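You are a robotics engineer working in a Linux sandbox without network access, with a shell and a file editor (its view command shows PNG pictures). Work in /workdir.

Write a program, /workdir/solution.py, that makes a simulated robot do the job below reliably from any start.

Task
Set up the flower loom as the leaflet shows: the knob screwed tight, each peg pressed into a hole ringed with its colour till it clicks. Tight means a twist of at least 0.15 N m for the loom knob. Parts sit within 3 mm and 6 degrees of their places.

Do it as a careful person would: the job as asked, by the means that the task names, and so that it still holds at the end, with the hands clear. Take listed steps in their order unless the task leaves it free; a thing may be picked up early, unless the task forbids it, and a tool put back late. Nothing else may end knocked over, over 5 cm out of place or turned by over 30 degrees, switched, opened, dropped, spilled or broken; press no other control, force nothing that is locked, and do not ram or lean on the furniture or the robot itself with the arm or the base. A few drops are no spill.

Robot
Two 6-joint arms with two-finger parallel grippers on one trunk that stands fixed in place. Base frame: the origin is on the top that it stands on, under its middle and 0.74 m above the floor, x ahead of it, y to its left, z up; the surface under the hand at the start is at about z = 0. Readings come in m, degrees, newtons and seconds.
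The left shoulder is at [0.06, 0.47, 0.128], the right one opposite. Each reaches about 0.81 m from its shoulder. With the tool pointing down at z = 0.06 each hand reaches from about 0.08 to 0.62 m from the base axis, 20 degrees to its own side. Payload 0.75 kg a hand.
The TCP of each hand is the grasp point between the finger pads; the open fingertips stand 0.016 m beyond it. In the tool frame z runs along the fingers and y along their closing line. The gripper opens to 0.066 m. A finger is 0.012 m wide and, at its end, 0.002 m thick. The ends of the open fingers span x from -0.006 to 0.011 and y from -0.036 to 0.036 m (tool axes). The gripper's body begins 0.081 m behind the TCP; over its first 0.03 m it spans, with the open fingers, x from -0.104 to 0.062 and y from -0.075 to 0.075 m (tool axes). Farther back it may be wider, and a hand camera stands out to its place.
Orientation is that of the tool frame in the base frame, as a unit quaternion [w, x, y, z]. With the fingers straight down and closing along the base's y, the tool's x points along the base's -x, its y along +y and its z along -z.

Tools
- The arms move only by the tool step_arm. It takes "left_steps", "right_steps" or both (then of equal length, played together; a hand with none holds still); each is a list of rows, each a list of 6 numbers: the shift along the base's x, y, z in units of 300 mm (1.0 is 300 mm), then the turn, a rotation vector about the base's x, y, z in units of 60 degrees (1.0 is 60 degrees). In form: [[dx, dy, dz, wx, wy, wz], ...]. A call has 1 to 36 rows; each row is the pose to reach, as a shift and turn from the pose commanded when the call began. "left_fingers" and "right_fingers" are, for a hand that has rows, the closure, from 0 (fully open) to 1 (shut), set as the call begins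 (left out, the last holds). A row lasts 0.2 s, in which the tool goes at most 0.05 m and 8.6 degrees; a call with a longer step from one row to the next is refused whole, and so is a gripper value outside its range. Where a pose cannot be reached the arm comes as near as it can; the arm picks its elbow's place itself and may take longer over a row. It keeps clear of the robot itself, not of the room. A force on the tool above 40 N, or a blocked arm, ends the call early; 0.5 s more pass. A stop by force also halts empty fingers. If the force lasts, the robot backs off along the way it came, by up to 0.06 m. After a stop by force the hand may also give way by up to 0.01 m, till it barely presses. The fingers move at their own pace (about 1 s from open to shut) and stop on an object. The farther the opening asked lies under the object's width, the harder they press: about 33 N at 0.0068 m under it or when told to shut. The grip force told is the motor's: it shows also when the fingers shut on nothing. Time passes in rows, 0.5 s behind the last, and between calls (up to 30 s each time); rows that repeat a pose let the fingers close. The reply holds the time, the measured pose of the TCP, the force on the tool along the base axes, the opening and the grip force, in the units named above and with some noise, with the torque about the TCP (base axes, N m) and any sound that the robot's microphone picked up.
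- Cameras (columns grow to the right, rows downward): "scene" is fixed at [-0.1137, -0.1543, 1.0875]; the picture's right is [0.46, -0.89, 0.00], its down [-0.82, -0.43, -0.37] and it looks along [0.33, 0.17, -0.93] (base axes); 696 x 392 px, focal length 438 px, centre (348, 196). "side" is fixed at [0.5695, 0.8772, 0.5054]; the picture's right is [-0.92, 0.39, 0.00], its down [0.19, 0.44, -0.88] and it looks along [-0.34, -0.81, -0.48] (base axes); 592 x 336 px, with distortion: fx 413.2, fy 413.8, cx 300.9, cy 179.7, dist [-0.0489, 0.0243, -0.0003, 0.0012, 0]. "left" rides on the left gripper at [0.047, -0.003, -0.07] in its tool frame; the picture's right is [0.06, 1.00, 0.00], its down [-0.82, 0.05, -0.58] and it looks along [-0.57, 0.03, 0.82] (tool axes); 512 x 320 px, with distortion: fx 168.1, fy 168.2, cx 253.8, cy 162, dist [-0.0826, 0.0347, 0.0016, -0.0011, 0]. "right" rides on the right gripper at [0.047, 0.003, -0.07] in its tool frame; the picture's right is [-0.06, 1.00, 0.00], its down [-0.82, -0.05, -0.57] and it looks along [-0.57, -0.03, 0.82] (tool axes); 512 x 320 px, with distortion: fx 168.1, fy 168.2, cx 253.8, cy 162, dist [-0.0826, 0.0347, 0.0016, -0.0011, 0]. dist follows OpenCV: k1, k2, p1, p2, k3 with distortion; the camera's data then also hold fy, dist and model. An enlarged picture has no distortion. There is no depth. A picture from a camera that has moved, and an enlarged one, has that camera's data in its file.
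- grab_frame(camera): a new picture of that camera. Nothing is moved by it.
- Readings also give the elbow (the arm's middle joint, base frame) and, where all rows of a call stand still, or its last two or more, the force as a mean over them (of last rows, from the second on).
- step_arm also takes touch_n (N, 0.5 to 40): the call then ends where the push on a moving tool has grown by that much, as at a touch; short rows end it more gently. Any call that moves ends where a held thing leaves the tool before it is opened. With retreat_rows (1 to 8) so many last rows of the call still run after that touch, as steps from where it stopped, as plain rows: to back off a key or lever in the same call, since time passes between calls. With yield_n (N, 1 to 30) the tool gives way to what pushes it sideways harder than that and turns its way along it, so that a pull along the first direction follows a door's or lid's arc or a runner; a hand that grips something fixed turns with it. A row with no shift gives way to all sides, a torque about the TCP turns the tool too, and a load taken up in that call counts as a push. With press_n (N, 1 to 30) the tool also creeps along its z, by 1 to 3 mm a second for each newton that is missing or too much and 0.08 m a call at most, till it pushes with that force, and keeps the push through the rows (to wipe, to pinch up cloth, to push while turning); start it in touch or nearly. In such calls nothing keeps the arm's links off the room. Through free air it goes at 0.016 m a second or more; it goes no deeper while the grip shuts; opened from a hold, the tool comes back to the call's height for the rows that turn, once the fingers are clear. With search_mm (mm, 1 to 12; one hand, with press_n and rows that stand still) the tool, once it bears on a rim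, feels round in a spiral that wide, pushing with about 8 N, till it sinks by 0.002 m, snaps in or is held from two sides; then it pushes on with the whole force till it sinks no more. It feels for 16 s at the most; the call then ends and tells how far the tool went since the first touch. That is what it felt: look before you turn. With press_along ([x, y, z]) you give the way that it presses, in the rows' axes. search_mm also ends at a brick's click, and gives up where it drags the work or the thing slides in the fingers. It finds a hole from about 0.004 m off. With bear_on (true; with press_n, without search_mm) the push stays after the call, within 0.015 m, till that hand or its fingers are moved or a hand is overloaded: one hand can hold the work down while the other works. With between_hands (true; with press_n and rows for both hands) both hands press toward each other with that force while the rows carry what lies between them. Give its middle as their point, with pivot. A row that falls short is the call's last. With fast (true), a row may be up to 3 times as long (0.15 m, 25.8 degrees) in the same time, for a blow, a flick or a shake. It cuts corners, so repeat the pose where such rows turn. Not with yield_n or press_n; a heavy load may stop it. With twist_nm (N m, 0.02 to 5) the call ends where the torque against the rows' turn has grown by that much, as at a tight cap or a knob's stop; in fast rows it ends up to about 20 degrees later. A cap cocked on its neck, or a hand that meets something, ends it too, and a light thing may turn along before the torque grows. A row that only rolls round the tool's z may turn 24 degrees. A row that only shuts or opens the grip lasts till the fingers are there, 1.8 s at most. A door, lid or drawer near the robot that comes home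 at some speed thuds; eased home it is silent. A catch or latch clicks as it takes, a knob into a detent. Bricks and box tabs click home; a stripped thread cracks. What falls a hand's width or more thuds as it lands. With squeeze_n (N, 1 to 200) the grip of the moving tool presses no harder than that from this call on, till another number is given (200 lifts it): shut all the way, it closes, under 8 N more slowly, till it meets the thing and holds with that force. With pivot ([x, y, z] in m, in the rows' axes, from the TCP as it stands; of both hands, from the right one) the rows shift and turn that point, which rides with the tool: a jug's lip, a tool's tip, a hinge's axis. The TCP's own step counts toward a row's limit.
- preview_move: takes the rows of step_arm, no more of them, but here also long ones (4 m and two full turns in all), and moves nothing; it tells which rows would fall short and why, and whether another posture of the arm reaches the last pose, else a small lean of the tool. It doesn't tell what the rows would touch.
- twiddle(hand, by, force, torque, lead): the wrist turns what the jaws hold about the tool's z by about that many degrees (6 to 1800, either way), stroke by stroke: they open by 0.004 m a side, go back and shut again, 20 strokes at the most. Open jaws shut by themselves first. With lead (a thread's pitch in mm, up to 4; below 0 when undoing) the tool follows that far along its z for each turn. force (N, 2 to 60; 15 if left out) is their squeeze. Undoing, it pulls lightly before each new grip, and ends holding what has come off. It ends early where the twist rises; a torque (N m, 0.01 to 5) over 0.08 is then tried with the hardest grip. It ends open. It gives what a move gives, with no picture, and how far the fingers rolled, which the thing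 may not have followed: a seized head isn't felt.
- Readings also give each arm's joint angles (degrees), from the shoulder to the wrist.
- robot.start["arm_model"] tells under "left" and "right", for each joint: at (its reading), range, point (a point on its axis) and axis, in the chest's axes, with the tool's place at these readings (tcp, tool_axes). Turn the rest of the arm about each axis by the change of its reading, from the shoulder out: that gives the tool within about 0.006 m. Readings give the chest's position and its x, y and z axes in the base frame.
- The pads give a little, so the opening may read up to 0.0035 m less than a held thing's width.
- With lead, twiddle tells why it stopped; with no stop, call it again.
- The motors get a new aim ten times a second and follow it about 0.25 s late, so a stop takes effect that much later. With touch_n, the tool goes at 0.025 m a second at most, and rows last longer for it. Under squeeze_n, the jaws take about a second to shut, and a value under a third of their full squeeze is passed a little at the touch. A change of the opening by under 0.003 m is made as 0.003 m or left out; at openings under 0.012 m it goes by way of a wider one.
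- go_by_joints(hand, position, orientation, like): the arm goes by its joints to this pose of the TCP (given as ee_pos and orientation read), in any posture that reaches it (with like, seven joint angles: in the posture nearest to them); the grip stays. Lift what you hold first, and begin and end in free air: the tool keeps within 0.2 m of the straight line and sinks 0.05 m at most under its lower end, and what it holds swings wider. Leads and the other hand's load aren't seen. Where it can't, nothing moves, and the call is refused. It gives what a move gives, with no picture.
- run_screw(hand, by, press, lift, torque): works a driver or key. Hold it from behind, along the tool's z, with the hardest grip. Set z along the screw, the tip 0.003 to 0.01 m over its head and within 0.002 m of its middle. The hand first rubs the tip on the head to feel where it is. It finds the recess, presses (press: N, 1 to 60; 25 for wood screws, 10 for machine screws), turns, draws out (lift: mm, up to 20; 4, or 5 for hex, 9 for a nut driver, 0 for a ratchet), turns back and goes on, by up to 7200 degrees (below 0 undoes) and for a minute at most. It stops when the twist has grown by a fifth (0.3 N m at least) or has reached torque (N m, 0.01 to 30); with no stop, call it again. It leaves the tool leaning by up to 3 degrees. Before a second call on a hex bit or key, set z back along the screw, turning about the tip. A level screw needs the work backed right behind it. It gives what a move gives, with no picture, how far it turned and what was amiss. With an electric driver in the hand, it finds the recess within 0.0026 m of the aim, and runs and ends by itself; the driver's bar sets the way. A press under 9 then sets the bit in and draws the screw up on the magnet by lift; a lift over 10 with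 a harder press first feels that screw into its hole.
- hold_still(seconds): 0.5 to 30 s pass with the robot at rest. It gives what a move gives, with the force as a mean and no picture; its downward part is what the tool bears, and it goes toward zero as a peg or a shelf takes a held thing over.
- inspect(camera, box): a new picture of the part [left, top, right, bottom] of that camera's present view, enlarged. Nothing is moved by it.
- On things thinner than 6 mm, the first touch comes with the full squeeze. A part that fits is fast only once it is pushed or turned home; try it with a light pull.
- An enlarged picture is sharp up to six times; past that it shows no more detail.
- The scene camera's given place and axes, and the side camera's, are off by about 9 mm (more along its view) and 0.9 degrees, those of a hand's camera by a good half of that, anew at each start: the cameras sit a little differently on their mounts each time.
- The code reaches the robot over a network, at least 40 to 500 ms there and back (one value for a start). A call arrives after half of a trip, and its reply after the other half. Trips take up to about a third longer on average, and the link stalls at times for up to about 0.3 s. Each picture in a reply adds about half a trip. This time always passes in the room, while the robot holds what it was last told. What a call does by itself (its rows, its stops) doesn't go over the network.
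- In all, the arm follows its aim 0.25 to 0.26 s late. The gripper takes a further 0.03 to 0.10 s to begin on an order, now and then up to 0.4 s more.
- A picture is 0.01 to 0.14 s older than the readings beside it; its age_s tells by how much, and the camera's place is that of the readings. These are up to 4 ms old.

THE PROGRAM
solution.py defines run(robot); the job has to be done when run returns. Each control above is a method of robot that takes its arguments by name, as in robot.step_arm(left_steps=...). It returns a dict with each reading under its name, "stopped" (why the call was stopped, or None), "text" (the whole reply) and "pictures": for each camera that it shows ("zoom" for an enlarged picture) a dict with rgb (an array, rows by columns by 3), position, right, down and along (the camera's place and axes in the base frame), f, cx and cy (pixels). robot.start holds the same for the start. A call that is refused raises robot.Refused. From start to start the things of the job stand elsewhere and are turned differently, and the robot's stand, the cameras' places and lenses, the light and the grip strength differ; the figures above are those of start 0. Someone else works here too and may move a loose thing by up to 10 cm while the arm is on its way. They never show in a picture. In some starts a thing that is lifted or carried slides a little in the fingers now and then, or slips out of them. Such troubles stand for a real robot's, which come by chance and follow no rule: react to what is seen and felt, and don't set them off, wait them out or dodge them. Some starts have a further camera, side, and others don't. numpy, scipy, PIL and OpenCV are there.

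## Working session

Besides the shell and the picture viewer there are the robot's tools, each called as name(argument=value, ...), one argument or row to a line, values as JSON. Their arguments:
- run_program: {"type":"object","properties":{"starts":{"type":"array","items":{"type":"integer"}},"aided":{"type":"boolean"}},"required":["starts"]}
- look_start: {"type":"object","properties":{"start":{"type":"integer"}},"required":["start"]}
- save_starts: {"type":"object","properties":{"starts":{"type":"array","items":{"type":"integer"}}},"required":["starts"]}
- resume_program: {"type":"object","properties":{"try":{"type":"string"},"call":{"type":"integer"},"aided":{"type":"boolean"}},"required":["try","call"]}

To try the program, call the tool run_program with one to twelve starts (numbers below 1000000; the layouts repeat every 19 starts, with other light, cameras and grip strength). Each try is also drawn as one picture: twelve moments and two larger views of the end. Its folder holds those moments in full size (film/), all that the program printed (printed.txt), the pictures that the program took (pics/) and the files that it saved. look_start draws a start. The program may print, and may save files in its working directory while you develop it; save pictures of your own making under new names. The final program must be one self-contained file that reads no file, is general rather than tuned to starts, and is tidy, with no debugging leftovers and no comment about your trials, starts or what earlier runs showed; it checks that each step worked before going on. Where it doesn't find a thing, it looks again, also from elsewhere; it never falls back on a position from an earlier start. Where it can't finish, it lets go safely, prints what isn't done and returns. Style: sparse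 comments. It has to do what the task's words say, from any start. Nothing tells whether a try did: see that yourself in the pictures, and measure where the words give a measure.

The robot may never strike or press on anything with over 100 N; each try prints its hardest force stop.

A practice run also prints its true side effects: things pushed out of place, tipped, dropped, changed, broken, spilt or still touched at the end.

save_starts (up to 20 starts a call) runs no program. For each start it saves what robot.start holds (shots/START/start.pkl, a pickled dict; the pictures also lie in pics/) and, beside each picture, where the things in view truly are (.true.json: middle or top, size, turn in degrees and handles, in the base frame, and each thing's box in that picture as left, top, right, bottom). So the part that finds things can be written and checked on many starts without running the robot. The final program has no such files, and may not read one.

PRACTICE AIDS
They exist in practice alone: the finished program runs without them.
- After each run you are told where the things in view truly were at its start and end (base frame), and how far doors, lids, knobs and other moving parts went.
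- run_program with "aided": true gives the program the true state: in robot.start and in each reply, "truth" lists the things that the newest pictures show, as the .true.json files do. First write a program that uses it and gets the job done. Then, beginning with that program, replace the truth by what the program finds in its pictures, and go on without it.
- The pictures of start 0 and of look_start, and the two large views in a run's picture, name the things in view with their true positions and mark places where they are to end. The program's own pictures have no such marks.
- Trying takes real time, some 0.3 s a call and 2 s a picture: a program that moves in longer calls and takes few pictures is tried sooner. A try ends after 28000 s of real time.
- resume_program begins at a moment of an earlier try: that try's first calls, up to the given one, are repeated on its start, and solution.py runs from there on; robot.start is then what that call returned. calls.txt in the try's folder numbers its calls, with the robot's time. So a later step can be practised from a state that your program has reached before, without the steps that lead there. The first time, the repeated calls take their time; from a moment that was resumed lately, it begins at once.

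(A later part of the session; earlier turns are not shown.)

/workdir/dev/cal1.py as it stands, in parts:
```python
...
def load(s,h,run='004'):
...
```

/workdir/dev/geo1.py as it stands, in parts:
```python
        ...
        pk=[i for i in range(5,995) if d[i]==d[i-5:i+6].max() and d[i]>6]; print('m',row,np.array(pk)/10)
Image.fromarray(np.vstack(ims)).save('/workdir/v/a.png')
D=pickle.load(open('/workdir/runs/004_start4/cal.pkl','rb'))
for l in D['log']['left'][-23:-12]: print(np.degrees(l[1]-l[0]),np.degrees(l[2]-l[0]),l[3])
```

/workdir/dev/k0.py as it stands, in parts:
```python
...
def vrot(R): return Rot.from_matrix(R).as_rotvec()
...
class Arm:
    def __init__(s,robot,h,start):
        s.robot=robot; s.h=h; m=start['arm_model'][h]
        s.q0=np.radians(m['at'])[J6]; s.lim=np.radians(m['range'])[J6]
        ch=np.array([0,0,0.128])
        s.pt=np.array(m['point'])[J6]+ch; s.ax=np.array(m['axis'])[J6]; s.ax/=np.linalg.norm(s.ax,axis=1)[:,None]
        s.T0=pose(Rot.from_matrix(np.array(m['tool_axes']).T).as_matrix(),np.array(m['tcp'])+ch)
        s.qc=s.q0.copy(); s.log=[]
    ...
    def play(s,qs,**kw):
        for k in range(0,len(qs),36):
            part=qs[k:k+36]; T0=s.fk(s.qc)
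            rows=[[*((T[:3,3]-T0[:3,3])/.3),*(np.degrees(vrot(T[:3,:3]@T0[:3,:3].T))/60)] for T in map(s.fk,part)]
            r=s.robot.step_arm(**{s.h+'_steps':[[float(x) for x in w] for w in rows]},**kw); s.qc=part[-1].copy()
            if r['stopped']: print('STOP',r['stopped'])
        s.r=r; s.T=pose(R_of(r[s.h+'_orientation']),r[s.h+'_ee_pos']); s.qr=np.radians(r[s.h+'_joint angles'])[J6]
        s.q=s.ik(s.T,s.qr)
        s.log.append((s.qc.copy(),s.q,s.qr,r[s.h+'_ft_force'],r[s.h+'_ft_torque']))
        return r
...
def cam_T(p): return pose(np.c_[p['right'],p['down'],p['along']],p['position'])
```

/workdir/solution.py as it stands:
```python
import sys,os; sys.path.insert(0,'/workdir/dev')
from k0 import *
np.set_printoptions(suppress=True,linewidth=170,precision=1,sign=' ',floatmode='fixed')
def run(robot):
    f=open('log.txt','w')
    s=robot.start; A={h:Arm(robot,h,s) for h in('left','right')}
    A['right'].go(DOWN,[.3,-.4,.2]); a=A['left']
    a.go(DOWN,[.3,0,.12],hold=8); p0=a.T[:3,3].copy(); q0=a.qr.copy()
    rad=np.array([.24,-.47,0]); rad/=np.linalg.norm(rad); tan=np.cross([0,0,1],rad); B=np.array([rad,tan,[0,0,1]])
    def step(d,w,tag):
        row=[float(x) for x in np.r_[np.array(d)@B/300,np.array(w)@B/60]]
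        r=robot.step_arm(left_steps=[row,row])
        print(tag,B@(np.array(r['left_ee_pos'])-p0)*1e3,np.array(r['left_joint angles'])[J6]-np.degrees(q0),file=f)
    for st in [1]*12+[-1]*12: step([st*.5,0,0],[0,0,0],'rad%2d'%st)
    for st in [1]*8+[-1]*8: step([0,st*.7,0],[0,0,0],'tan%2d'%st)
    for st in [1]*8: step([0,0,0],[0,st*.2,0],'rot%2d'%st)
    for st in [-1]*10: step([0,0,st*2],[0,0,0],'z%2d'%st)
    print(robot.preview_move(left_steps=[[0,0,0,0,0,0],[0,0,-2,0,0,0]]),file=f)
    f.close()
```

```bash
cd /workdir; cat runs/006_start0/log.txt | cut -c1-900
```

```text
rad 1 [ 0.2 -0.0 -0.5] [-0.0  0.1 -0.0  0.0  0.0  0.0]
rad 1 [ 2.0 -0.1 -0.3] [-0.0  0.4 -0.7  0.0  0.1  0.0]
rad 1 [ 2.1 -0.2 -0.2] [-0.0  0.4 -0.7  0.0  0.1  0.0]
rad 1 [ 2.3 -0.2 -0.1] [-0.0  0.5 -0.9  0.0  0.2  0.0]
rad 1 [ 4.0 -0.1 -1.0] [-0.0  0.9 -1.3  0.0  0.2  0.0]
rad 1 [ 4.1 -0.2 -1.0] [-0.0  0.9 -1.3  0.0  0.2  0.0]
rad 1 [ 4.2 -0.1 -0.9] [-0.0  0.9 -1.4  0.0  0.3  0.0]
rad 1 [ 4.6 -0.1 -0.9] [-0.0  1.0 -1.6  0.0  0.4  0.1]
rad 1 [ 5.1 -0.0 -0.6] [-0.0  1.2 -1.9  0.0  0.6  0.1]
rad 1 [ 5.1 -0.3 -0.5] [-0.0  1.3 -2.1  0.0  0.7  0.1]
rad 1 [ 5.2 -0.3 -1.0] [-0.0  1.3 -2.2  0.0  0.7  0.1]
rad 1 [ 6.4 -0.4 -1.8] [-0.0  1.6 -2.5  0.0  0.7  0.1]
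rad-1 [ 6.7 -0.5 -0.3] [-0.0  1.7 -2.9  0.0  1.0  0.1]
rad-1 [ 6.7 -0.5 -0.4] [-0.0  1.7 -2.9  0.0  1.0  0.1]
rad-1 [ 6.7 -0.5 -0.5] [-0.0  1.7 -2.9  0.0  1.0  0.1]
rad-1 [ 5.3 -0.7 -3.5] [-0.0  1.7 -2.3  0.0  0.8  0.1]
rad-1 [ 4.9 -0.5 -4.3] [-0.0  1.7 -2.1  0.0  0.8  0.1]
rad-1 [ 5.0 -0.5 -4.4] [-0.0  1.7 -2.1  0.0  0.7  0.1]
rad-1 [ 5.0 -0.5 -4.5] [-0.0  1.7 -2.1  0.0  0.7  0.1]
rad-1 [ 4.7 -0.5 -5.8] [-0.0  1.7 -1.8  0.0  0.5  0.1]
rad-1 [ 4.2 -0.7 -6.9] [-0.0  1.6 -1.6  0.0  0.3  0.1]
rad-1 [ 3.7 -0.7 -7.9] [-0.0  1.6 -1.4  0.0  0.2  0.1]
rad-1 [ 3.3 -0.6 -8.7] [-0.0  1.6 -1.2  0.0  0.2  0.1]
rad-1 [  2.4  -0.6 -10.9] [-0.0  1.6 -0.7  0.0 -0.1  0.1]
tan 1 [  1.8  -0.7 -11.7] [-0.0  1.6 -0.5  0.0 -0.1  0.1]
tan 1 [  1.7  -0.6 -11.6] [-0.0  1.5 -0.5  0.0 -0.1  0.1]
tan 1 [  1.6  -0.6 -11.5] [-0.0  1.5 -0.5  0.0 -0.1  0.1]
tan 1 [  1.7  -0.1 -11.3] [-0.0  1.5 -0.5  0.0 -0.1  0.0]
tan 1 [  1.8   0.9 -10.8] [-0.2  1.5 -0.5  0.0 -0.1 -0.1]
tan 1 [  1.8   1.0 -10.6] [-0.2  1.4 -0.5  0.0 -0.1 -0.1]
tan 1 [  1.9   1.7 -10.4] [-0.2  1.4 -0.5  0.0 -0.1 -0.1]
tan 1 [  1.9   2.3 -10.3] [-0.3  1.4 -0.5  0.0 -0.1 -0.2]
tan-1 [  1.9   2.4 -10.2] [-0.3  1.4 -0.5  0.0 -0.1 -0.2]
tan-1 [  1.9   2.4 -10.0] [-0.3  1.4 -0.5  0.0 -0.1 -0.2]
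tan-1 [ 2.0  2.4 -9.8] [-0.3  1.4 -0.5  0.0 -0.1 -0.2]
tan-1 [ 2.1  2.3 -9.5] [-0.3  1.4 -0.6  0.0 -0.1 -0.2]
tan-1 [ 2.2  2.3 -9.3] [-0.3  1.4 -0.6  0.0 -0.1 -0.2]
tan-1 [ 2.3  2.2 -9.1] [-0.3  1.4 -0.6  0.0 -0.1 -0.2]
tan-1 [ 2.3  2.1 -9.0] [-0.3  1.3 -0.6  0.0 -0.2 -0.2]
tan-1 [ 2.4  0.8 -8.9] [-0.1  1.3 -0.6  0.0 -0.2 -0.1]
rot 1 [ 1.7  0.6 -9.8] [-0.1  1.3 -0.4  0.0 -0.2  0.0]
rot 1 [ 0.8  0.4 -9.0] [-0.1  1.3 -0.5  0.0  0.3  0.0]
rot 1 [ 1.4  0.6 -7.3] [-0.1  1.3 -0.9  0.0  0.4  0.0]
rot 1 [ 1.8  0.2 -1.4] [-0.1  1.3 -2.0  0.0  1.6  0.0]
rot 1 [ 1.9  0.3 -1.3] [-0.1  1.3 -2.1  0.0  1.6  0.0]
rot 1 [ 2.0  0.1 -1.4] [-0.1  1.3 -2.1  0.0  1.6  0.1]
rot 1 [ 1.4  0.2 -2.1] [-0.1  1.6 -2.5  0.0  2.2  0.1]
rot 1 [ 1.5  0.1 -2.0] [-0.1  1.7 -2.5  0.0  2.2  0.1]
z-1 [ 1.5  0.3 -2.8] [-0.1  1.8 -2.5  0.0  2.2  0.1]
z-1 [ 2.6  0.2 -3.2] [-0.1  1.8 -2.5  0.0  1.9  0.1]
z-1 [ 2.9 -0.0 -4.3] [-0.0  1.8 -2.4  0.0  1.6  0.1]
z-1 [ 2.6  0.2 -5.7] [-0.0  1.8 -2.1  0.0  1.3  0.1]
z-1 [ 3.1 -0.3 -8.0] [-0.0  1.9 -1.8  0.0  1.0  0.1]
z-1 [ 3.7 -0.2 -9.2] [-0.0  2.0 -1.8  0.0  0.7  0.1]
z-1 [  3.7  -0.2 -10.9] [-0.0  2.0 -1.5  0.0  0.3  0.1]
z-1 [  2.3  -0.3 -15.5] [-0.0  2.0 -0.6  0.0 -0.3  0.1]
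z-1 [  2.8  -0.3 -15.8] [-0.0  2.0 -0.6  0.0 -0.4  0.1]
z-1 [  2.5  -0.3 -18.0] [-0.0  2.1 -0.2  0.0 -0.7  0.1]
{'stopped': None, 'text': 'left hand would fall short: row 2 (row 2: joint 2 at its end (1 is at the shoulder); short by 0.274 m and 0.0 degrees; no clear posture reaches the last pose from here)', 'left hand would fall short': 'row 2 (row 2: joint 2 at its end (1 is at the shoulder); short by 0.274 m and 0.0 degrees; no clear posture reaches the last pose from here)', 'pictures': {}}
```

```bash
cd /workdir/dev; cat > ortho.py <<'EOF'
from k0 import *
import cv2
from PIL import Image
ims=[]
for s in range(19):
    p=pickle.load(open(f'/workdir/shots/{s}/start.pkl','rb'))['pictures']['scene']; C=cam_T(p)
    x,y=np.meshgrid(np.arange(.85,-.1,-.004),np.arange(.75,-.75,-.004),indexing='ij')
    c=(np.stack([x,y,0*x],-1)-C[:3,3])@C[:3,:3]
    im=cv2.remap(p['rgb'],(c[...,0]/c[...,2]*p['f']+p['cx']).astype('f4'),(c[...,1]/c[...,2]*p['f']+p['cy']).astype('f4'),cv2.INTER_LINEAR)
    for X in (.4,.5,.6,.7): im[int(round((.85-X)/.004)),::3]=(255,0,0)
    for Y in (-.6,-.2,.2,.6): im[::3,int(round((.75-Y)/.004))]=(0,0,255)
    cv2.putText(im,str(s),(5,20),0,.7,(255,255,0),2); ims.append(im)
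ims.append(ims[0]*0)
Image.fromarray(np.vstack([np.hstack(ims[k:k+4]) for k in range(0,20,4)])).save('/workdir/v/a.png')
D=pickle.load(open('/workdir/runs/004_start4/cal.pkl','rb'))
np.set_printoptions(suppress=True,precision=2)
for d in D['data'][:6]:
    X=np.linalg.inv(d['T'])@cam_T(d['pic']); print(X[:3,3]*1e3,np.degrees(vrot(X[:3,:3])))
EOF
python3 ortho.py
```

```text
[ 47.67  -2.65 -69.72] [-28.1  -26.31  83.76]
[ 47.37  -2.91 -69.82] [-28.02 -26.33  83.64]
[ 47.51  -3.33 -70.28] [-28.13 -26.28  83.76]
[ 47.41  -3.23 -70.28] [-28.13 -26.26  83.76]
[ 47.41  -3.23 -70.18] [-28.13 -26.25  83.77]
[ 47.55  -3.39 -69.89] [-28.1  -26.42  83.71]
```

View /workdir/v/a.png

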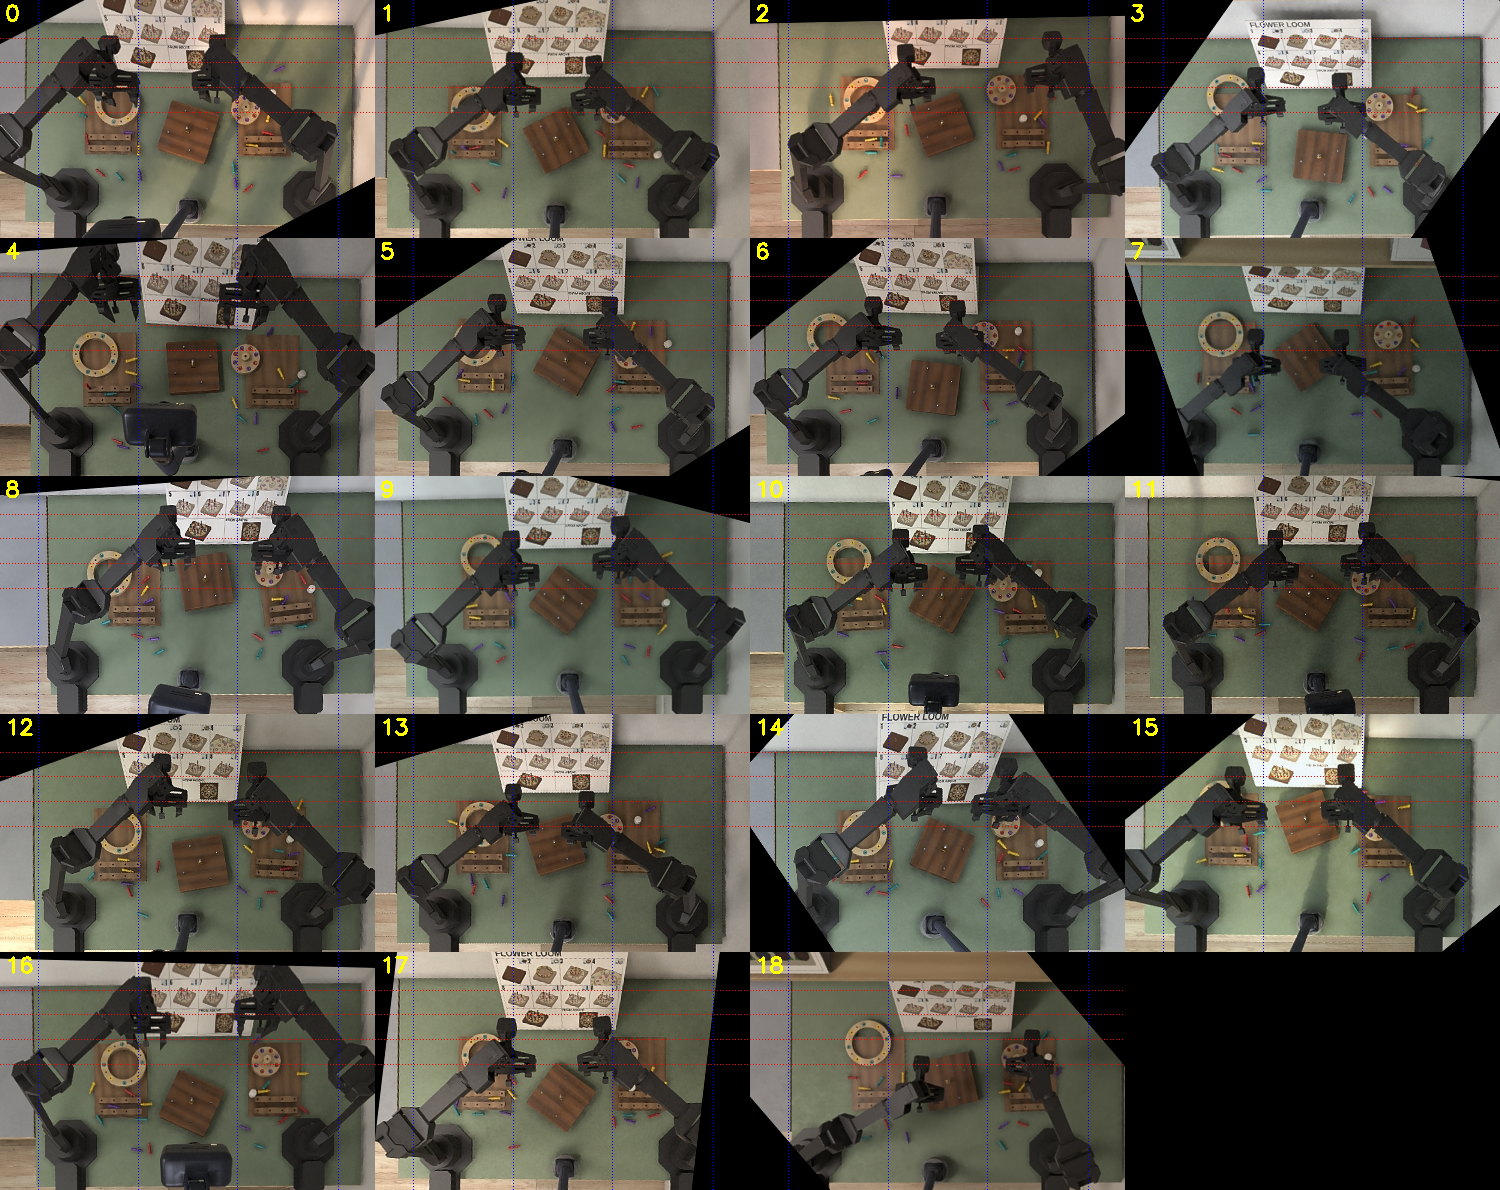

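```bash
cd /workdir; mkdir -p src; cat > src/a_base.py <<'EOF'
"""Assembles the flower loom: ring, disc and knob, then the pegs colour by colour."""
import itertools

import cv2
import numpy as np
from scipy import ndimage
from scipy.optimize import least_squares

MM = 1e-3
DEG = np.pi / 180
UP = np.array([0., 0., 1.])
DOWN = np.diag([-1., 1., -1.])


class Failed(Exception):
    pass


# ---------------------------------------------------------------- geometry

def unit(v):
    return np.asarray(v, float) / np.linalg.norm(v)


def rot(v):
    return cv2.Rodrigues(np.asarray(v, float))[0]


def rotvec(R):
    return cv2.Rodrigues(np.ascontiguousarray(R[:3, :3], float))[0].ravel()


def pose(R=np.eye(3), p=(0, 0, 0)):
    T = np.eye(4)
    T[:3, :3], T[:3, 3] = R, p
    return T


def flat(x, y, z, yaw):
    return pose(rot(UP * yaw), (x, y, z))


def inv(T):
    return pose(T[:3, :3].T, -T[:3, :3].T @ T[:3, 3])


def apply(T, points):
    return np.asarray(points) @ T[:3, :3].T + T[:3, 3]


def shifted(T, d):
    return pose(T[:3, :3], T[:3, 3] + d)


def nudged(T, x):
    return pose(rot(x[3:6]) @ T[:3, :3], T[:3, 3] + x[:3])


def difference(A, B):
    return np.r_[A[:3, 3] - B[:3, 3], rotvec(A[:3, :3] @ B[:3, :3].T)]


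def axes(x, z):
    z = unit(z)
    y = unit(np.cross(z, x))
    return np.c_[np.cross(y, z), y, z]


def yaw_of(T):
    return np.arctan2(T[1, 0], T[0, 0])


def tilt_of(T):
    return np.arccos(np.clip(T[2, 2], -1, 1))


def wrap(angle, period=2 * np.pi):
    return (angle + period / 2) % period - period / 2


def polar(radius, angles, z=0.):
    angles = np.asarray(angles, float)
    return np.stack([radius * np.cos(angles), radius * np.sin(angles), np.full_like(angles, z)], -1)


def dist(a, b):
    return np.linalg.norm(np.asarray(a) - b, axis=-1)


def quaternion_matrix(q):
    w, x, y, z = unit(q)
    return np.array([[1 - 2 * (y * y + z * z), 2 * (x * y - w * z), 2 * (x * z + w * y)],
                     [2 * (x * y + w * z), 1 - 2 * (x * x + z * z), 2 * (y * z - w * x)],
                     [2 * (x * z - w * y), 2 * (y * z + w * x), 1 - 2 * (x * x + y * y)]])

EOF
cat > src/b_view.py <<'EOF'

# ---------------------------------------------------------------- pictures

def camera_pose(picture):
    return pose(axes(picture['right'], picture['along']), picture['position'])


class View:
    """An undistorted picture with the pose of its camera."""

    def __init__(self, picture, T, arm=None, q=None):
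        self.rgb, self.f, self.T, self.arm, self.q = picture['rgb'], picture['f'], T, arm, q
        self.centre = np.array([picture['cx'], picture['cy']])
        self.size = np.array(self.rgb.shape[1::-1])
        self._scores = None

    def project(self, points):
        c = apply(inv(self.T), points)
        return c[..., :2] / np.maximum(c[..., 2:], 1e-3) * self.f + self.centre

    def shows(self, points, margin=0):
        px = self.project(points)
        return ((px >= margin) & (px <= self.size - 1 - margin)).all(-1)

    def rays(self, px):
        n = (np.asarray(px, float) - self.centre) / self.f
        d = np.concatenate([n, np.ones_like(n[..., :1])], -1) @ self.T[:3, :3].T
        return d / np.linalg.norm(d, axis=-1, keepdims=True)

    def on_plane(self, px, z):
        d = self.rays(px)
        return self.T[:3, 3] + d * (z - self.T[2, 3]) / np.minimum(d[..., 2:], -1e-3)

    def scale(self, point):
        """Pixels per metre at a point."""
        return self.f / max(apply(inv(self.T), point)[2], 1e-3)

    def score(self, colour):
        """Above 1 where a pixel has that colour, whatever its brightness."""
        if self._scores is None:
            smooth = cv2.GaussianBlur(self.rgb.astype(np.float32), (0, 0), .7)
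            log = np.log(smooth + 4)
            u, v = log[..., 0] - log[..., 1], log[..., 2] - log[..., 1]
            light = smooth.max(-1)
            lit = np.clip(light / 30, 0, 1)
            self._scores = dict(
                purple=np.minimum(v / .25, (u + .1) / .1) * lit, red=(u + .6 * v) / .5 * lit,
                teal=-u / .4 * lit, yellow=(-v - .7 * np.maximum(u, 0)) / .55 * lit,
                wood=u / .1, u=u, v=v, light=light)
        return self._scores[colour]

    def sample(self, image, px):
        return ndimage.map_coordinates(image, [px[..., 1], px[..., 0]], order=1, mode='nearest')

    def mask(self, colour):
        return (self.score(colour) > 1).astype(np.uint8)

    def rims(self, colour):
        """Middles and diameters, in pixels, of the whole coloured rims round holes."""
        contours, tree = cv2.findContours(self.mask(colour), cv2.RETR_CCOMP, cv2.CHAIN_APPROX_NONE)
        found = []
        for i, contour in enumerate(contours):
            px = contour[:, 0]
            if tree[0, i, 3] >= 0 or tree[0, i, 2] < 0 or len(px) < 16:
                continue
            if px.min() < 1 or (px > self.size - 2).any():
                continue
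            middle, (minor, major), _ = cv2.fitEllipse(contour)
            if minor > .35 * major and abs(cv2.contourArea(contour) / (np.pi * minor * major / 4) - 1) < .035:
                found.append((*middle, major))
        return np.array(found).reshape(-1, 3)

EOF
cat > src/d_arm.py <<'EOF'

# ---------------------------------------------------------------- arms

JOINTS = [0, 1, 3, 4, 5, 6]
OPEN = 66 * MM


class Arm:
    """Poses and `q` are calibrated ones; `aim` is the command, in the motors' own angles."""

    SAG = np.array([0, 0, .9, 0, -.4, 0]) * DEG
    PLAY = np.array([.17, .6, .25, .15, .15, .2]) * DEG

    def __init__(self, robot, name):
        self.robot, self.name = robot, name
        start, model = robot.start, robot.start['arm_model'][name]
        chest = np.array(start['chest position'])
        self.zero = np.radians(model['at'])[JOINTS]
        self.limits = np.radians(model['range'])[JOINTS]
        self.points = np.array(model['point'])[JOINTS] + chest
        self.axes = np.array([unit(model['axis'][j]) for j in JOINTS])
        x, _, z = model['tool_axes']
        self.home = pose(axes(x, z), model['tcp'] + chest)
        self.shoulder = self.points[1]
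        self.side = np.sign(self.shoulder[1])
        self.lens = start['pictures'][name]
        self.given_mount = inv(self.home) @ camera_pose(self.lens)
        self.mount = self.given_mount.copy()
        self.offset = np.zeros(6)
        self.aim = self.zero.copy()
        self.slack = np.zeros(6)
        self.lag = self.SAG.copy()
        self.read(start)

    def chain(self, q):
        T, points, spin = np.eye(4), [], []
        for p, a, angle in zip(self.points, self.axes, q - self.zero):
            points.append(T[:3, :3] @ p + T[:3, 3])
            spin.append(T[:3, :3] @ a)
            R = rot(a * angle)
            T = T @ pose(R, p - R @ p)
        return T @ self.home, np.array(points), np.array(spin)

    def fk(self, q):
        return self.chain(q)[0]

    def jacobian(self, q):
        T, points, spin = self.chain(q)
        return T, np.vstack([np.cross(spin, T[:3, 3] - points).T, spin.T])

    def ik(self, T, seed=None, margin=7 * DEG):
        q = self.seed(T) if seed is None else seed.copy()
        for _ in range(40):
            F, J = self.jacobian(q)
            e = difference(T, F)
            if np.abs(e).max() < 2e-5:
                if seed is None:
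                    q[5] = wrap(q[5])
                inside = (q > self.limits[:, 0] + margin) & (q < self.limits[:, 1] - margin)
                return q if inside.all() else None
            step = np.linalg.solve(J.T @ J + 1e-5 * np.eye(6), J.T @ e)
            q += step * min(1, .4 / np.abs(step).max())
        return None

    def seed(self, T):
        """A posture facing the pose with the wrist bent down and rolled to suit."""
        wrist = T[:3, 3] - .2 * T[:3, 2] - self.shoulder
        now = self.points[4] - self.shoulder
        turn = wrap(np.arctan2(wrist[1], wrist[0]) - np.arctan2(now[1], now[0]))
        q = np.array([self.zero[0] + turn * self.axes[0, 2], 5 * DEG, 95 * DEG, 0, 70 * DEG, 0])
        F, _, spin = self.chain(q)
        q[5] = np.arctan2(np.cross(F[:3, 0], T[:3, 0]) @ spin[5], F[:3, 0] @ T[:3, 0])
        return q

    def refined(self, q, T):
        """Joint readings sharpened by a pose reading."""
        F, J = self.jacobian(q)
        weight = 1 / np.r_[[.12 * MM] * 3, [.06 * DEG] * 3]
        A = np.vstack([J * weight[:, None], np.eye(6) / (.06 * DEG)])
        return q + np.linalg.lstsq(A, np.r_[difference(T, F) * weight, np.zeros(6)], rcond=None)[0]

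    def read(self, reply):
        get = lambda key: reply[f'{self.name}_{key}']
        T = pose(quaternion_matrix(get('orientation')), get('ee_pos'))
        self.motors = self.refined(np.radians(get('joint angles'))[JOINTS], T)
        self.width, self.force = get('gripper_width'), np.array(get('ft_force'))
        self.reply = reply

    @property
    def q(self):
        return self.motors + self.offset

    @property
    def T(self):
        return self.fk(self.q)

    @property
    def goal(self):
        """The posture in which the present command should leave a free arm."""
        return self.aim + self.lag + self.offset

    def play(self, aims, opening=None, **options):
        if opening is not None:
            options[f'{self.name}_fingers'] = float(np.clip(1 - opening / OPEN, 0, 1))
        for k in range(0, len(aims), 36):
            part, before, motors = aims[k:k + 36], self.fk(self.aim), self.motors
            rows = [(difference(self.fk(q), before) / np.repeat([.3, 60 * DEG], 3)).tolist() for q in part]
            self.read(self.robot.step_arm(**{f'{self.name}_steps': rows}, **options))
            self.slack = np.clip(self.slack + part[-1] - self.aim - (self.motors - motors), -self.PLAY, self.PLAY)
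            self.aim = part[-1].copy()
        return self.reply

    def follow(self, postures, speed=.2, rest=2, **options):
        """Runs through postures with a soft start and end."""
        path = np.array([self.goal, *postures])
        fine = np.concatenate([np.linspace(a, b, 8, endpoint=False) for a, b in zip(path, path[1:])] + [path[-1:]])
        poses = [self.fk(q) for q in fine]
        steps = np.array([difference(b, a) for a, b in zip(poses, poses[1:])])
        turn_rate = min(36, 12 + 150 * speed) * DEG
        seconds = np.maximum(dist(steps[:, :3], 0) / speed, dist(steps[:, 3:], 0) / turn_rate)
        clock = np.r_[0, np.cumsum(np.maximum(seconds, np.abs(np.diff(fine, axis=0)).max(1) / (50 * DEG)) + 1e-9)]
        n = int(np.ceil(clock[-1] / .2))
        pace = np.ones(1) if n < 2 else np.r_[.5, np.ones(n - 1), .5]
        ticks = np.cumsum(pace) / pace.sum() * clock[-1]
        aims = np.array([np.interp(ticks, clock, column) for column in fine.T]).T - self.lag - self.offset
        return self.play([*aims, *[aims[-1]] * rest], **options)

    def straight(self, T, q=None):
        q = self.goal if q is None else q
        start, postures = self.fk(q), []
        d = difference(T, start)
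        n = int(max(dist(d[:3], 0) / .03, dist(d[3:], 0) / (10 * DEG))) + 1
        for k in range(1, n + 1):
            q = self.ik(nudged(start, d * k / n), q, margin=DEG)
            if q is None:
                return None
            postures.append(q)
        return postures

    def line(self, T, speed=.1, **options):
        postures = self.straight(T)
        if postures is None:
            raise Failed(f'the {self.name} hand cannot reach {np.round(T[:3, 3], 3)}')
        return self.follow(postures, speed, **options)

    def fingers(self, opening, **options):
        rows = 2 + int(5 * abs(opening - self.width) / OPEN)
        return self.play([self.aim] * rows, opening, **options)

    def look(self, point=None, radius=None):
        """An enlarged picture of a ball of that radius, or the whole view."""
        size = np.array(self.lens['rgb'].shape[1::-1], float)
        middle, half = size / 2, size / 2
        if point is not None:
            c = apply(inv(self.T @ self.mount), point)
            depth = max(c[2], .02)
            n = c[:2] / depth
            k1, k2 = self.lens.get('dist', [0, 0])[:2]
            middle = n * (1 + k1 * (n @ n) + k2 * (n @ n) ** 2) * self.lens['f'] + [self.lens['cx'], self.lens['cy']]
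            half = size / size[1] * np.clip(radius / depth * self.lens['f'] * (1 + n @ n / 2), size[1] / 12, size[1] / 2)
            middle = np.clip(middle, half, size - half)
        box = np.round(np.r_[middle - half, middle + half]).astype(int).tolist()
        picture = self.robot.inspect(camera=self.name, box=box)['pictures']['zoom']
        self.motors = self.refined(self.motors, camera_pose(picture) @ inv(self.given_mount))
        return View(picture, self.T @ self.mount, self, self.motors.copy())

EOF
cat > dev/dbg.py <<'EOF'
import pickle, time, os, json
from PIL import Image
np.set_printoptions(suppress=True, linewidth=200, precision=1)
_LOG = None
def log(*a):
    global _LOG
    if _LOG is None: _LOG = open('log.txt', 'w')
    print(*a, file=_LOG, flush=True)
def dump(name, obj):
    pickle.dump(obj, open(name + '.pkl', 'wb'))
def vdump(v):
    return dict(rgb=v.rgb, f=v.f, cx=v.centre[0], cy=v.centre[1], T=v.T, q=v.q, arm=v.arm.name if v.arm else None)
EOF
cat > dev/e1.py <<'EOF'
def aim_pose(arm, target, R, d, ahead=12):
    ray = R @ np.array([-np.sin(ahead*DEG), 0, np.cos(ahead*DEG)])
    return pose(R, target - ray*d - R @ arm.mount[:3, 3])
def run(robot):
    s = robot.start; A = {h: Arm(robot, h) for h in ('left', 'right')}
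    tr = {t['name']: np.array(t['centre']) for t in s['truth']}
    out = []
    def shot(a, tag, c, yaw, tilt, d, rad, ahead=12):
        T = aim_pose(a, c, rot([*(np.array(tilt)*DEG), 0]) @ rot(UP*yaw*DEG) @ DOWN, d, ahead); q = a.ik(T)
        if q is None: log('no ik', tag, yaw, tilt); return
        a.follow([q], rest=4); v = a.look(c, rad); out.append((tag, vdump(v)))
        log(tag, a.name, (a.T[:3,3]-T[:3,3])*1e3, np.degrees(a.q-q), a.reply['t'], a.reply['stopped'])
    L, R = A['left'], A['right']
    for a, tag, c, rad in ((L, 'ring', tr['loom ring']+[0,0,.007], .11), (R, 'disc', tr['loom disc']+[0,0,-.001], .08)):
        a.follow([a.ik(pose(DOWN, [.3, .3*a.side, .22]))])
        for k, yaw in enumerate(np.linspace(-100, 100, 11)):
            t = polar(22, k*2.4)[:2]
            shot(a, tag, c, yaw - 30*a.side, t, .2 if k % 2 else .28, rad)
        a.follow([a.ik(pose(DOWN, [.3, .3*a.side, .22]))])
    R.follow([R.ik(pose(DOWN, [.25, -.42, .2]))])
    b = tr['loom base']
    for yaw, t in ((-90, (-20, 0)), (0, (0, 0)), (60, (0, -25)), (-60, (25, 0))): shot(L, 'base', b, yaw, t, .3, .15)
    for yaw, t in ((-90, (-35, 0)), (0, (0, -35))): shot(L, 'stud', b+[0,0,.012], yaw, t, .15, .03)
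    shot(L, 'disc', tr['loom disc'], -90, (-35, 0), .3, .07)
    L.follow([L.ik(pose(DOWN, [.25, .3, .2]))])
    for yaw, t in ((0, (0, 0)), (-90, (-20, 0)), (20, (0, -30))): shot(L, 'rack', np.array([.265, .31, .018]), yaw, t, .22, .11)
    for yaw, t in ((-82, (-10, 0)), (8, (0, -10)), (-40, (0, 0))): shot(L, 'peg', np.array([.139, .202, .006]), yaw, t, .13, .028)
    L.follow([L.ik(pose(DOWN, [.25, .3, .2]))])
    for yaw, t in ((0, (0, 0)), (0, (0, -35)), (90, (35, 0))): shot(R, 'knob', tr['loom knob'], yaw, t, .15, .025)
    for yaw, t in ((0, (0, -35)), (90, (35, 0))): shot(R, 'disc', tr['loom disc'], yaw, t, .18, .065)
    R.follow([R.ik(pose(DOWN, [.25, -.3, .2]))])
    R.follow([R.ik(pose(rot([0, -60*DEG, 0]) @ DOWN, [.4, -.35, .25]))], rest=4); out.append(('room', vdump(R.look())))
    R.follow([R.ik(pose(rot([0, -60*DEG, 0]) @ DOWN, [.4, -.25, .15]))], rest=4); out.append(('room', vdump(R.look())))
    # the left hand seen by the right camera
    R.follow([R.ik(pose(rot([40*DEG, 0, 0]) @ rot(UP*90*DEG) @ DOWN, [.25, -.09, .16]))], rest=4)
    for yaw, w in ((0, .012), (-90, .012), (-90, 0), (90, .03)):
        L.follow([L.ik(pose(rot(UP*yaw*DEG) @ DOWN, [.25, .1, .18]))], rest=4, opening=w)
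        for rad, dz in ((.035, .01), (.13, .06)):
            out.append(('hand', dict(vdump(R.look(L.T[:3, 3]+[0,0,dz], rad)), other=L.motors.copy(), w=L.width)))
        out.append(('self', dict(vdump(L.look(L.T[:3, 3], .03)), w=L.width)))
    dump('e1', dict(out=out, start=s))
EOF
cat > build.sh <<'EOF'
#!/bin/bash
# build.sh [dev files...]
cd /workdir; cat src/*.py > solution.py
for f in "$@"; do cat dev/$f.py >> solution.py; done
python3 -c "import ast;ast.parse(open('solution.py').read())"; wc -l solution.py
EOF
chmod +x build.sh; ./build.sh dbg e1
```

```text
386 solution.py
```

run_program(
  starts=[0],
  aided=true,
)

```text
start 0: the program ran to its end; ended at 190 s after 101 calls; force stops 0; side effects: none; picture: runs/007_start0/film.png
truly, at the start (base frame, m): loom base middle [0.306, 0.009, 0.035], turned -107.0 degrees; loom ring middle [0.418, 0.292, 0.013], turned 171.0 degrees; loom disc middle [0.4, -0.213, 0.021], turned -15.0 degrees; loom knob middle [0.462, -0.316, 0.016], turned 44.0 degrees; loom peg middle [0.174, -0.169, 0.006], turned 8.0 degrees; loom peg middle [0.428, 0.431, 0.01], turned -56.0 degrees; loom peg middle [0.13, 0.282, 0.006], turned -138.0 degrees; loom peg middle [0.377, -0.304, 0.012], turned -106.0 degrees; loom peg middle [0.375, 0.434, 0.009], turned 58.0 degrees; loom peg middle [0.261, -0.24, 0.012], turned -6.0 degrees; loom peg middle [0.347, -0.419, 0.006], turned 77.0 degrees; loom peg middle [0.242, 0.208, 0.006], turned -2.0 degrees; loom peg middle [0.139, 0.202, 0.006], turned 10.0 degrees; loom peg middle [0.31, -0.303, 0.012], turned -13.0 degrees; loom peg middle [0.305, 0.246, 0.012], turned -180.0 degrees; loom peg middle [0.091, -0.227, 0.006], turned 129.0 degrees
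truly, at the end (base frame, m): loom base middle [0.306, 0.009, 0.035], turned -107.0 degrees; loom ring middle [0.418, 0.292, 0.013], turned 171.0 degrees; loom disc middle [0.4, -0.213, 0.021], turned -15.0 degrees; loom knob middle [0.462, -0.316, 0.016], turned 44.0 degrees; loom peg middle [0.174, -0.169, 0.006], turned 8.0 degrees; loom peg middle [0.428, 0.431, 0.01], turned -56.0 degrees; loom peg middle [0.13, 0.282, 0.006], turned -138.0 degrees; loom peg middle [0.377, -0.304, 0.012], turned -106.0 degrees; loom peg middle [0.375, 0.434, 0.009], turned 58.0 degrees; loom peg middle [0.261, -0.24, 0.012], turned -6.0 degrees; loom peg middle [0.347, -0.419, 0.006], turned 77.0 degrees; loom peg middle [0.242, 0.208, 0.006], turned -2.0 degrees; loom peg middle [0.139, 0.202, 0.006], turned 10.0 degrees; loom peg middle [0.31, -0.303, 0.012], turned -13.0 degrees; loom peg middle [0.305, 0.246, 0.012], turned -180.0 degrees; loom peg middle [0.091, -0.227, 0.006], turned 129.0 degrees
```

```bash
cd /workdir; tail -25 runs/007_start0/log.txt; python3 - <<'EOF'
import pickle,numpy as np
from PIL import Image
D=pickle.load(open('runs/007_start0/e1.pkl','rb'))['out']
def M(ims,f,c):
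    while len(ims)%c: ims.append(ims[0]*0)
    Image.fromarray(np.vstack([np.hstack(ims[k:k+c]) for k in range(0,len(ims),c)])).save(f)
M([v['rgb'] for t,v in D if t in('hand','self')],'v/a.png',3)
M([v['rgb'] for t,v in D if t in('stud','peg','knob','room')]+[v['rgb'] for t,v in D if t in('rack','base')][::4],'v/b.png',3)
EOF
```

```text
disc right [-1.1  1.5  5.3] [ 0.1 -0.4 -0.5  0.3  0.  -0.4] 57.2 None
disc right [1.7 1.5 2. ] [-0.5  0.6 -1.1  1.4  1.2 -1. ] 60.2 None
no ik disc 50.0 [-5.7 21.2]
disc right [-1.  -0.2  8. ] [-0.6 -0.7 -0.9  1.7  1.  -1.4] 63.5 None
disc right [ 0.2 -0.2  6.1] [-0.3  0.6 -1.8  0.5  2.2  0.3] 66.7 None
disc right [-0.4  2.2  3.6] [-0.3  1.4 -3.2  1.3  2.7 -0.4] 69.8 None
disc right [-0.6  5.2  6.1] [ 0.1  1.7 -3.3  1.3  3.8 -0.9] 72.8 None
base left [0.8 1.9 5.8] [-0.7  0.3 -1.5  0.9  2.  -0.2] 84.0 None
no ik base 0 (0, 0)
base left [-1.6 -2.5  4.2] [ 0.6  1.1 -2.3 -1.   1.8 -0.3] 90.0 None
no ik base -60 (25, 0)
stud left [-0.2 -2.7 -4.3] [-0.3  1.5 -1.5  0.8  2.  -0.7] 96.3 None
stud left [0.4 0.9 2.6] [-0.1 -0.7  0.7 -0.1 -0.7 -0.1] 101.1 None
disc left [-0.7  0.   1.8] [-0.2  1.  -2.3  0.6  1.8  0.4] 105.6 None
rack left [ 0.2 -0.3 10.2] [-0.2 -1.2 -1.   0.3  1.  -0.1] 111.6 None
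rack left [ 2.1 -0.2  5.4] [-0.4  1.  -1.8  0.1  2.1 -0.3] 115.8 None
rack left [ 0.6 -3.   9.6] [ 0.6 -0.3 -1.5 -0.4  1.4 -0.2] 121.5 None
peg left [-0.6  0.8  6.8] [-0.6 -0.9 -0.5  1.3  1.6 -1.5] 126.1 None
peg left [0.  0.4 6.1] [ 0.2 -1.2 -0.  -0.3  0.6  0.1] 130.4 None
peg left [ 0.  -0.5  6.5] [-0.2 -1.1 -0.2  0.5  0.6 -0.6] 133.4 None
knob right [-2.1 -4.   7.3] [-0.8 -1.1  0.3  0.9  0.7 -1. ] 139.0 None
knob right [ 2.2 -0.7  4.9] [-0.5 -0.4 -0.7  1.8  0.5 -2.1] 141.8 None
knob right [-0.5  2.6  8.2] [ 0.1 -0.  -1.4  0.1  2.4  0.7] 147.1 None
disc right [1.9 0.1 5.2] [-0.1 -0.3 -0.6  0.1  0.7 -0.7] 152.5 None
disc right [-1.   0.9  7.1] [-0.1  0.  -1.4 -0.3  2.5  0.5] 157.8 None
```

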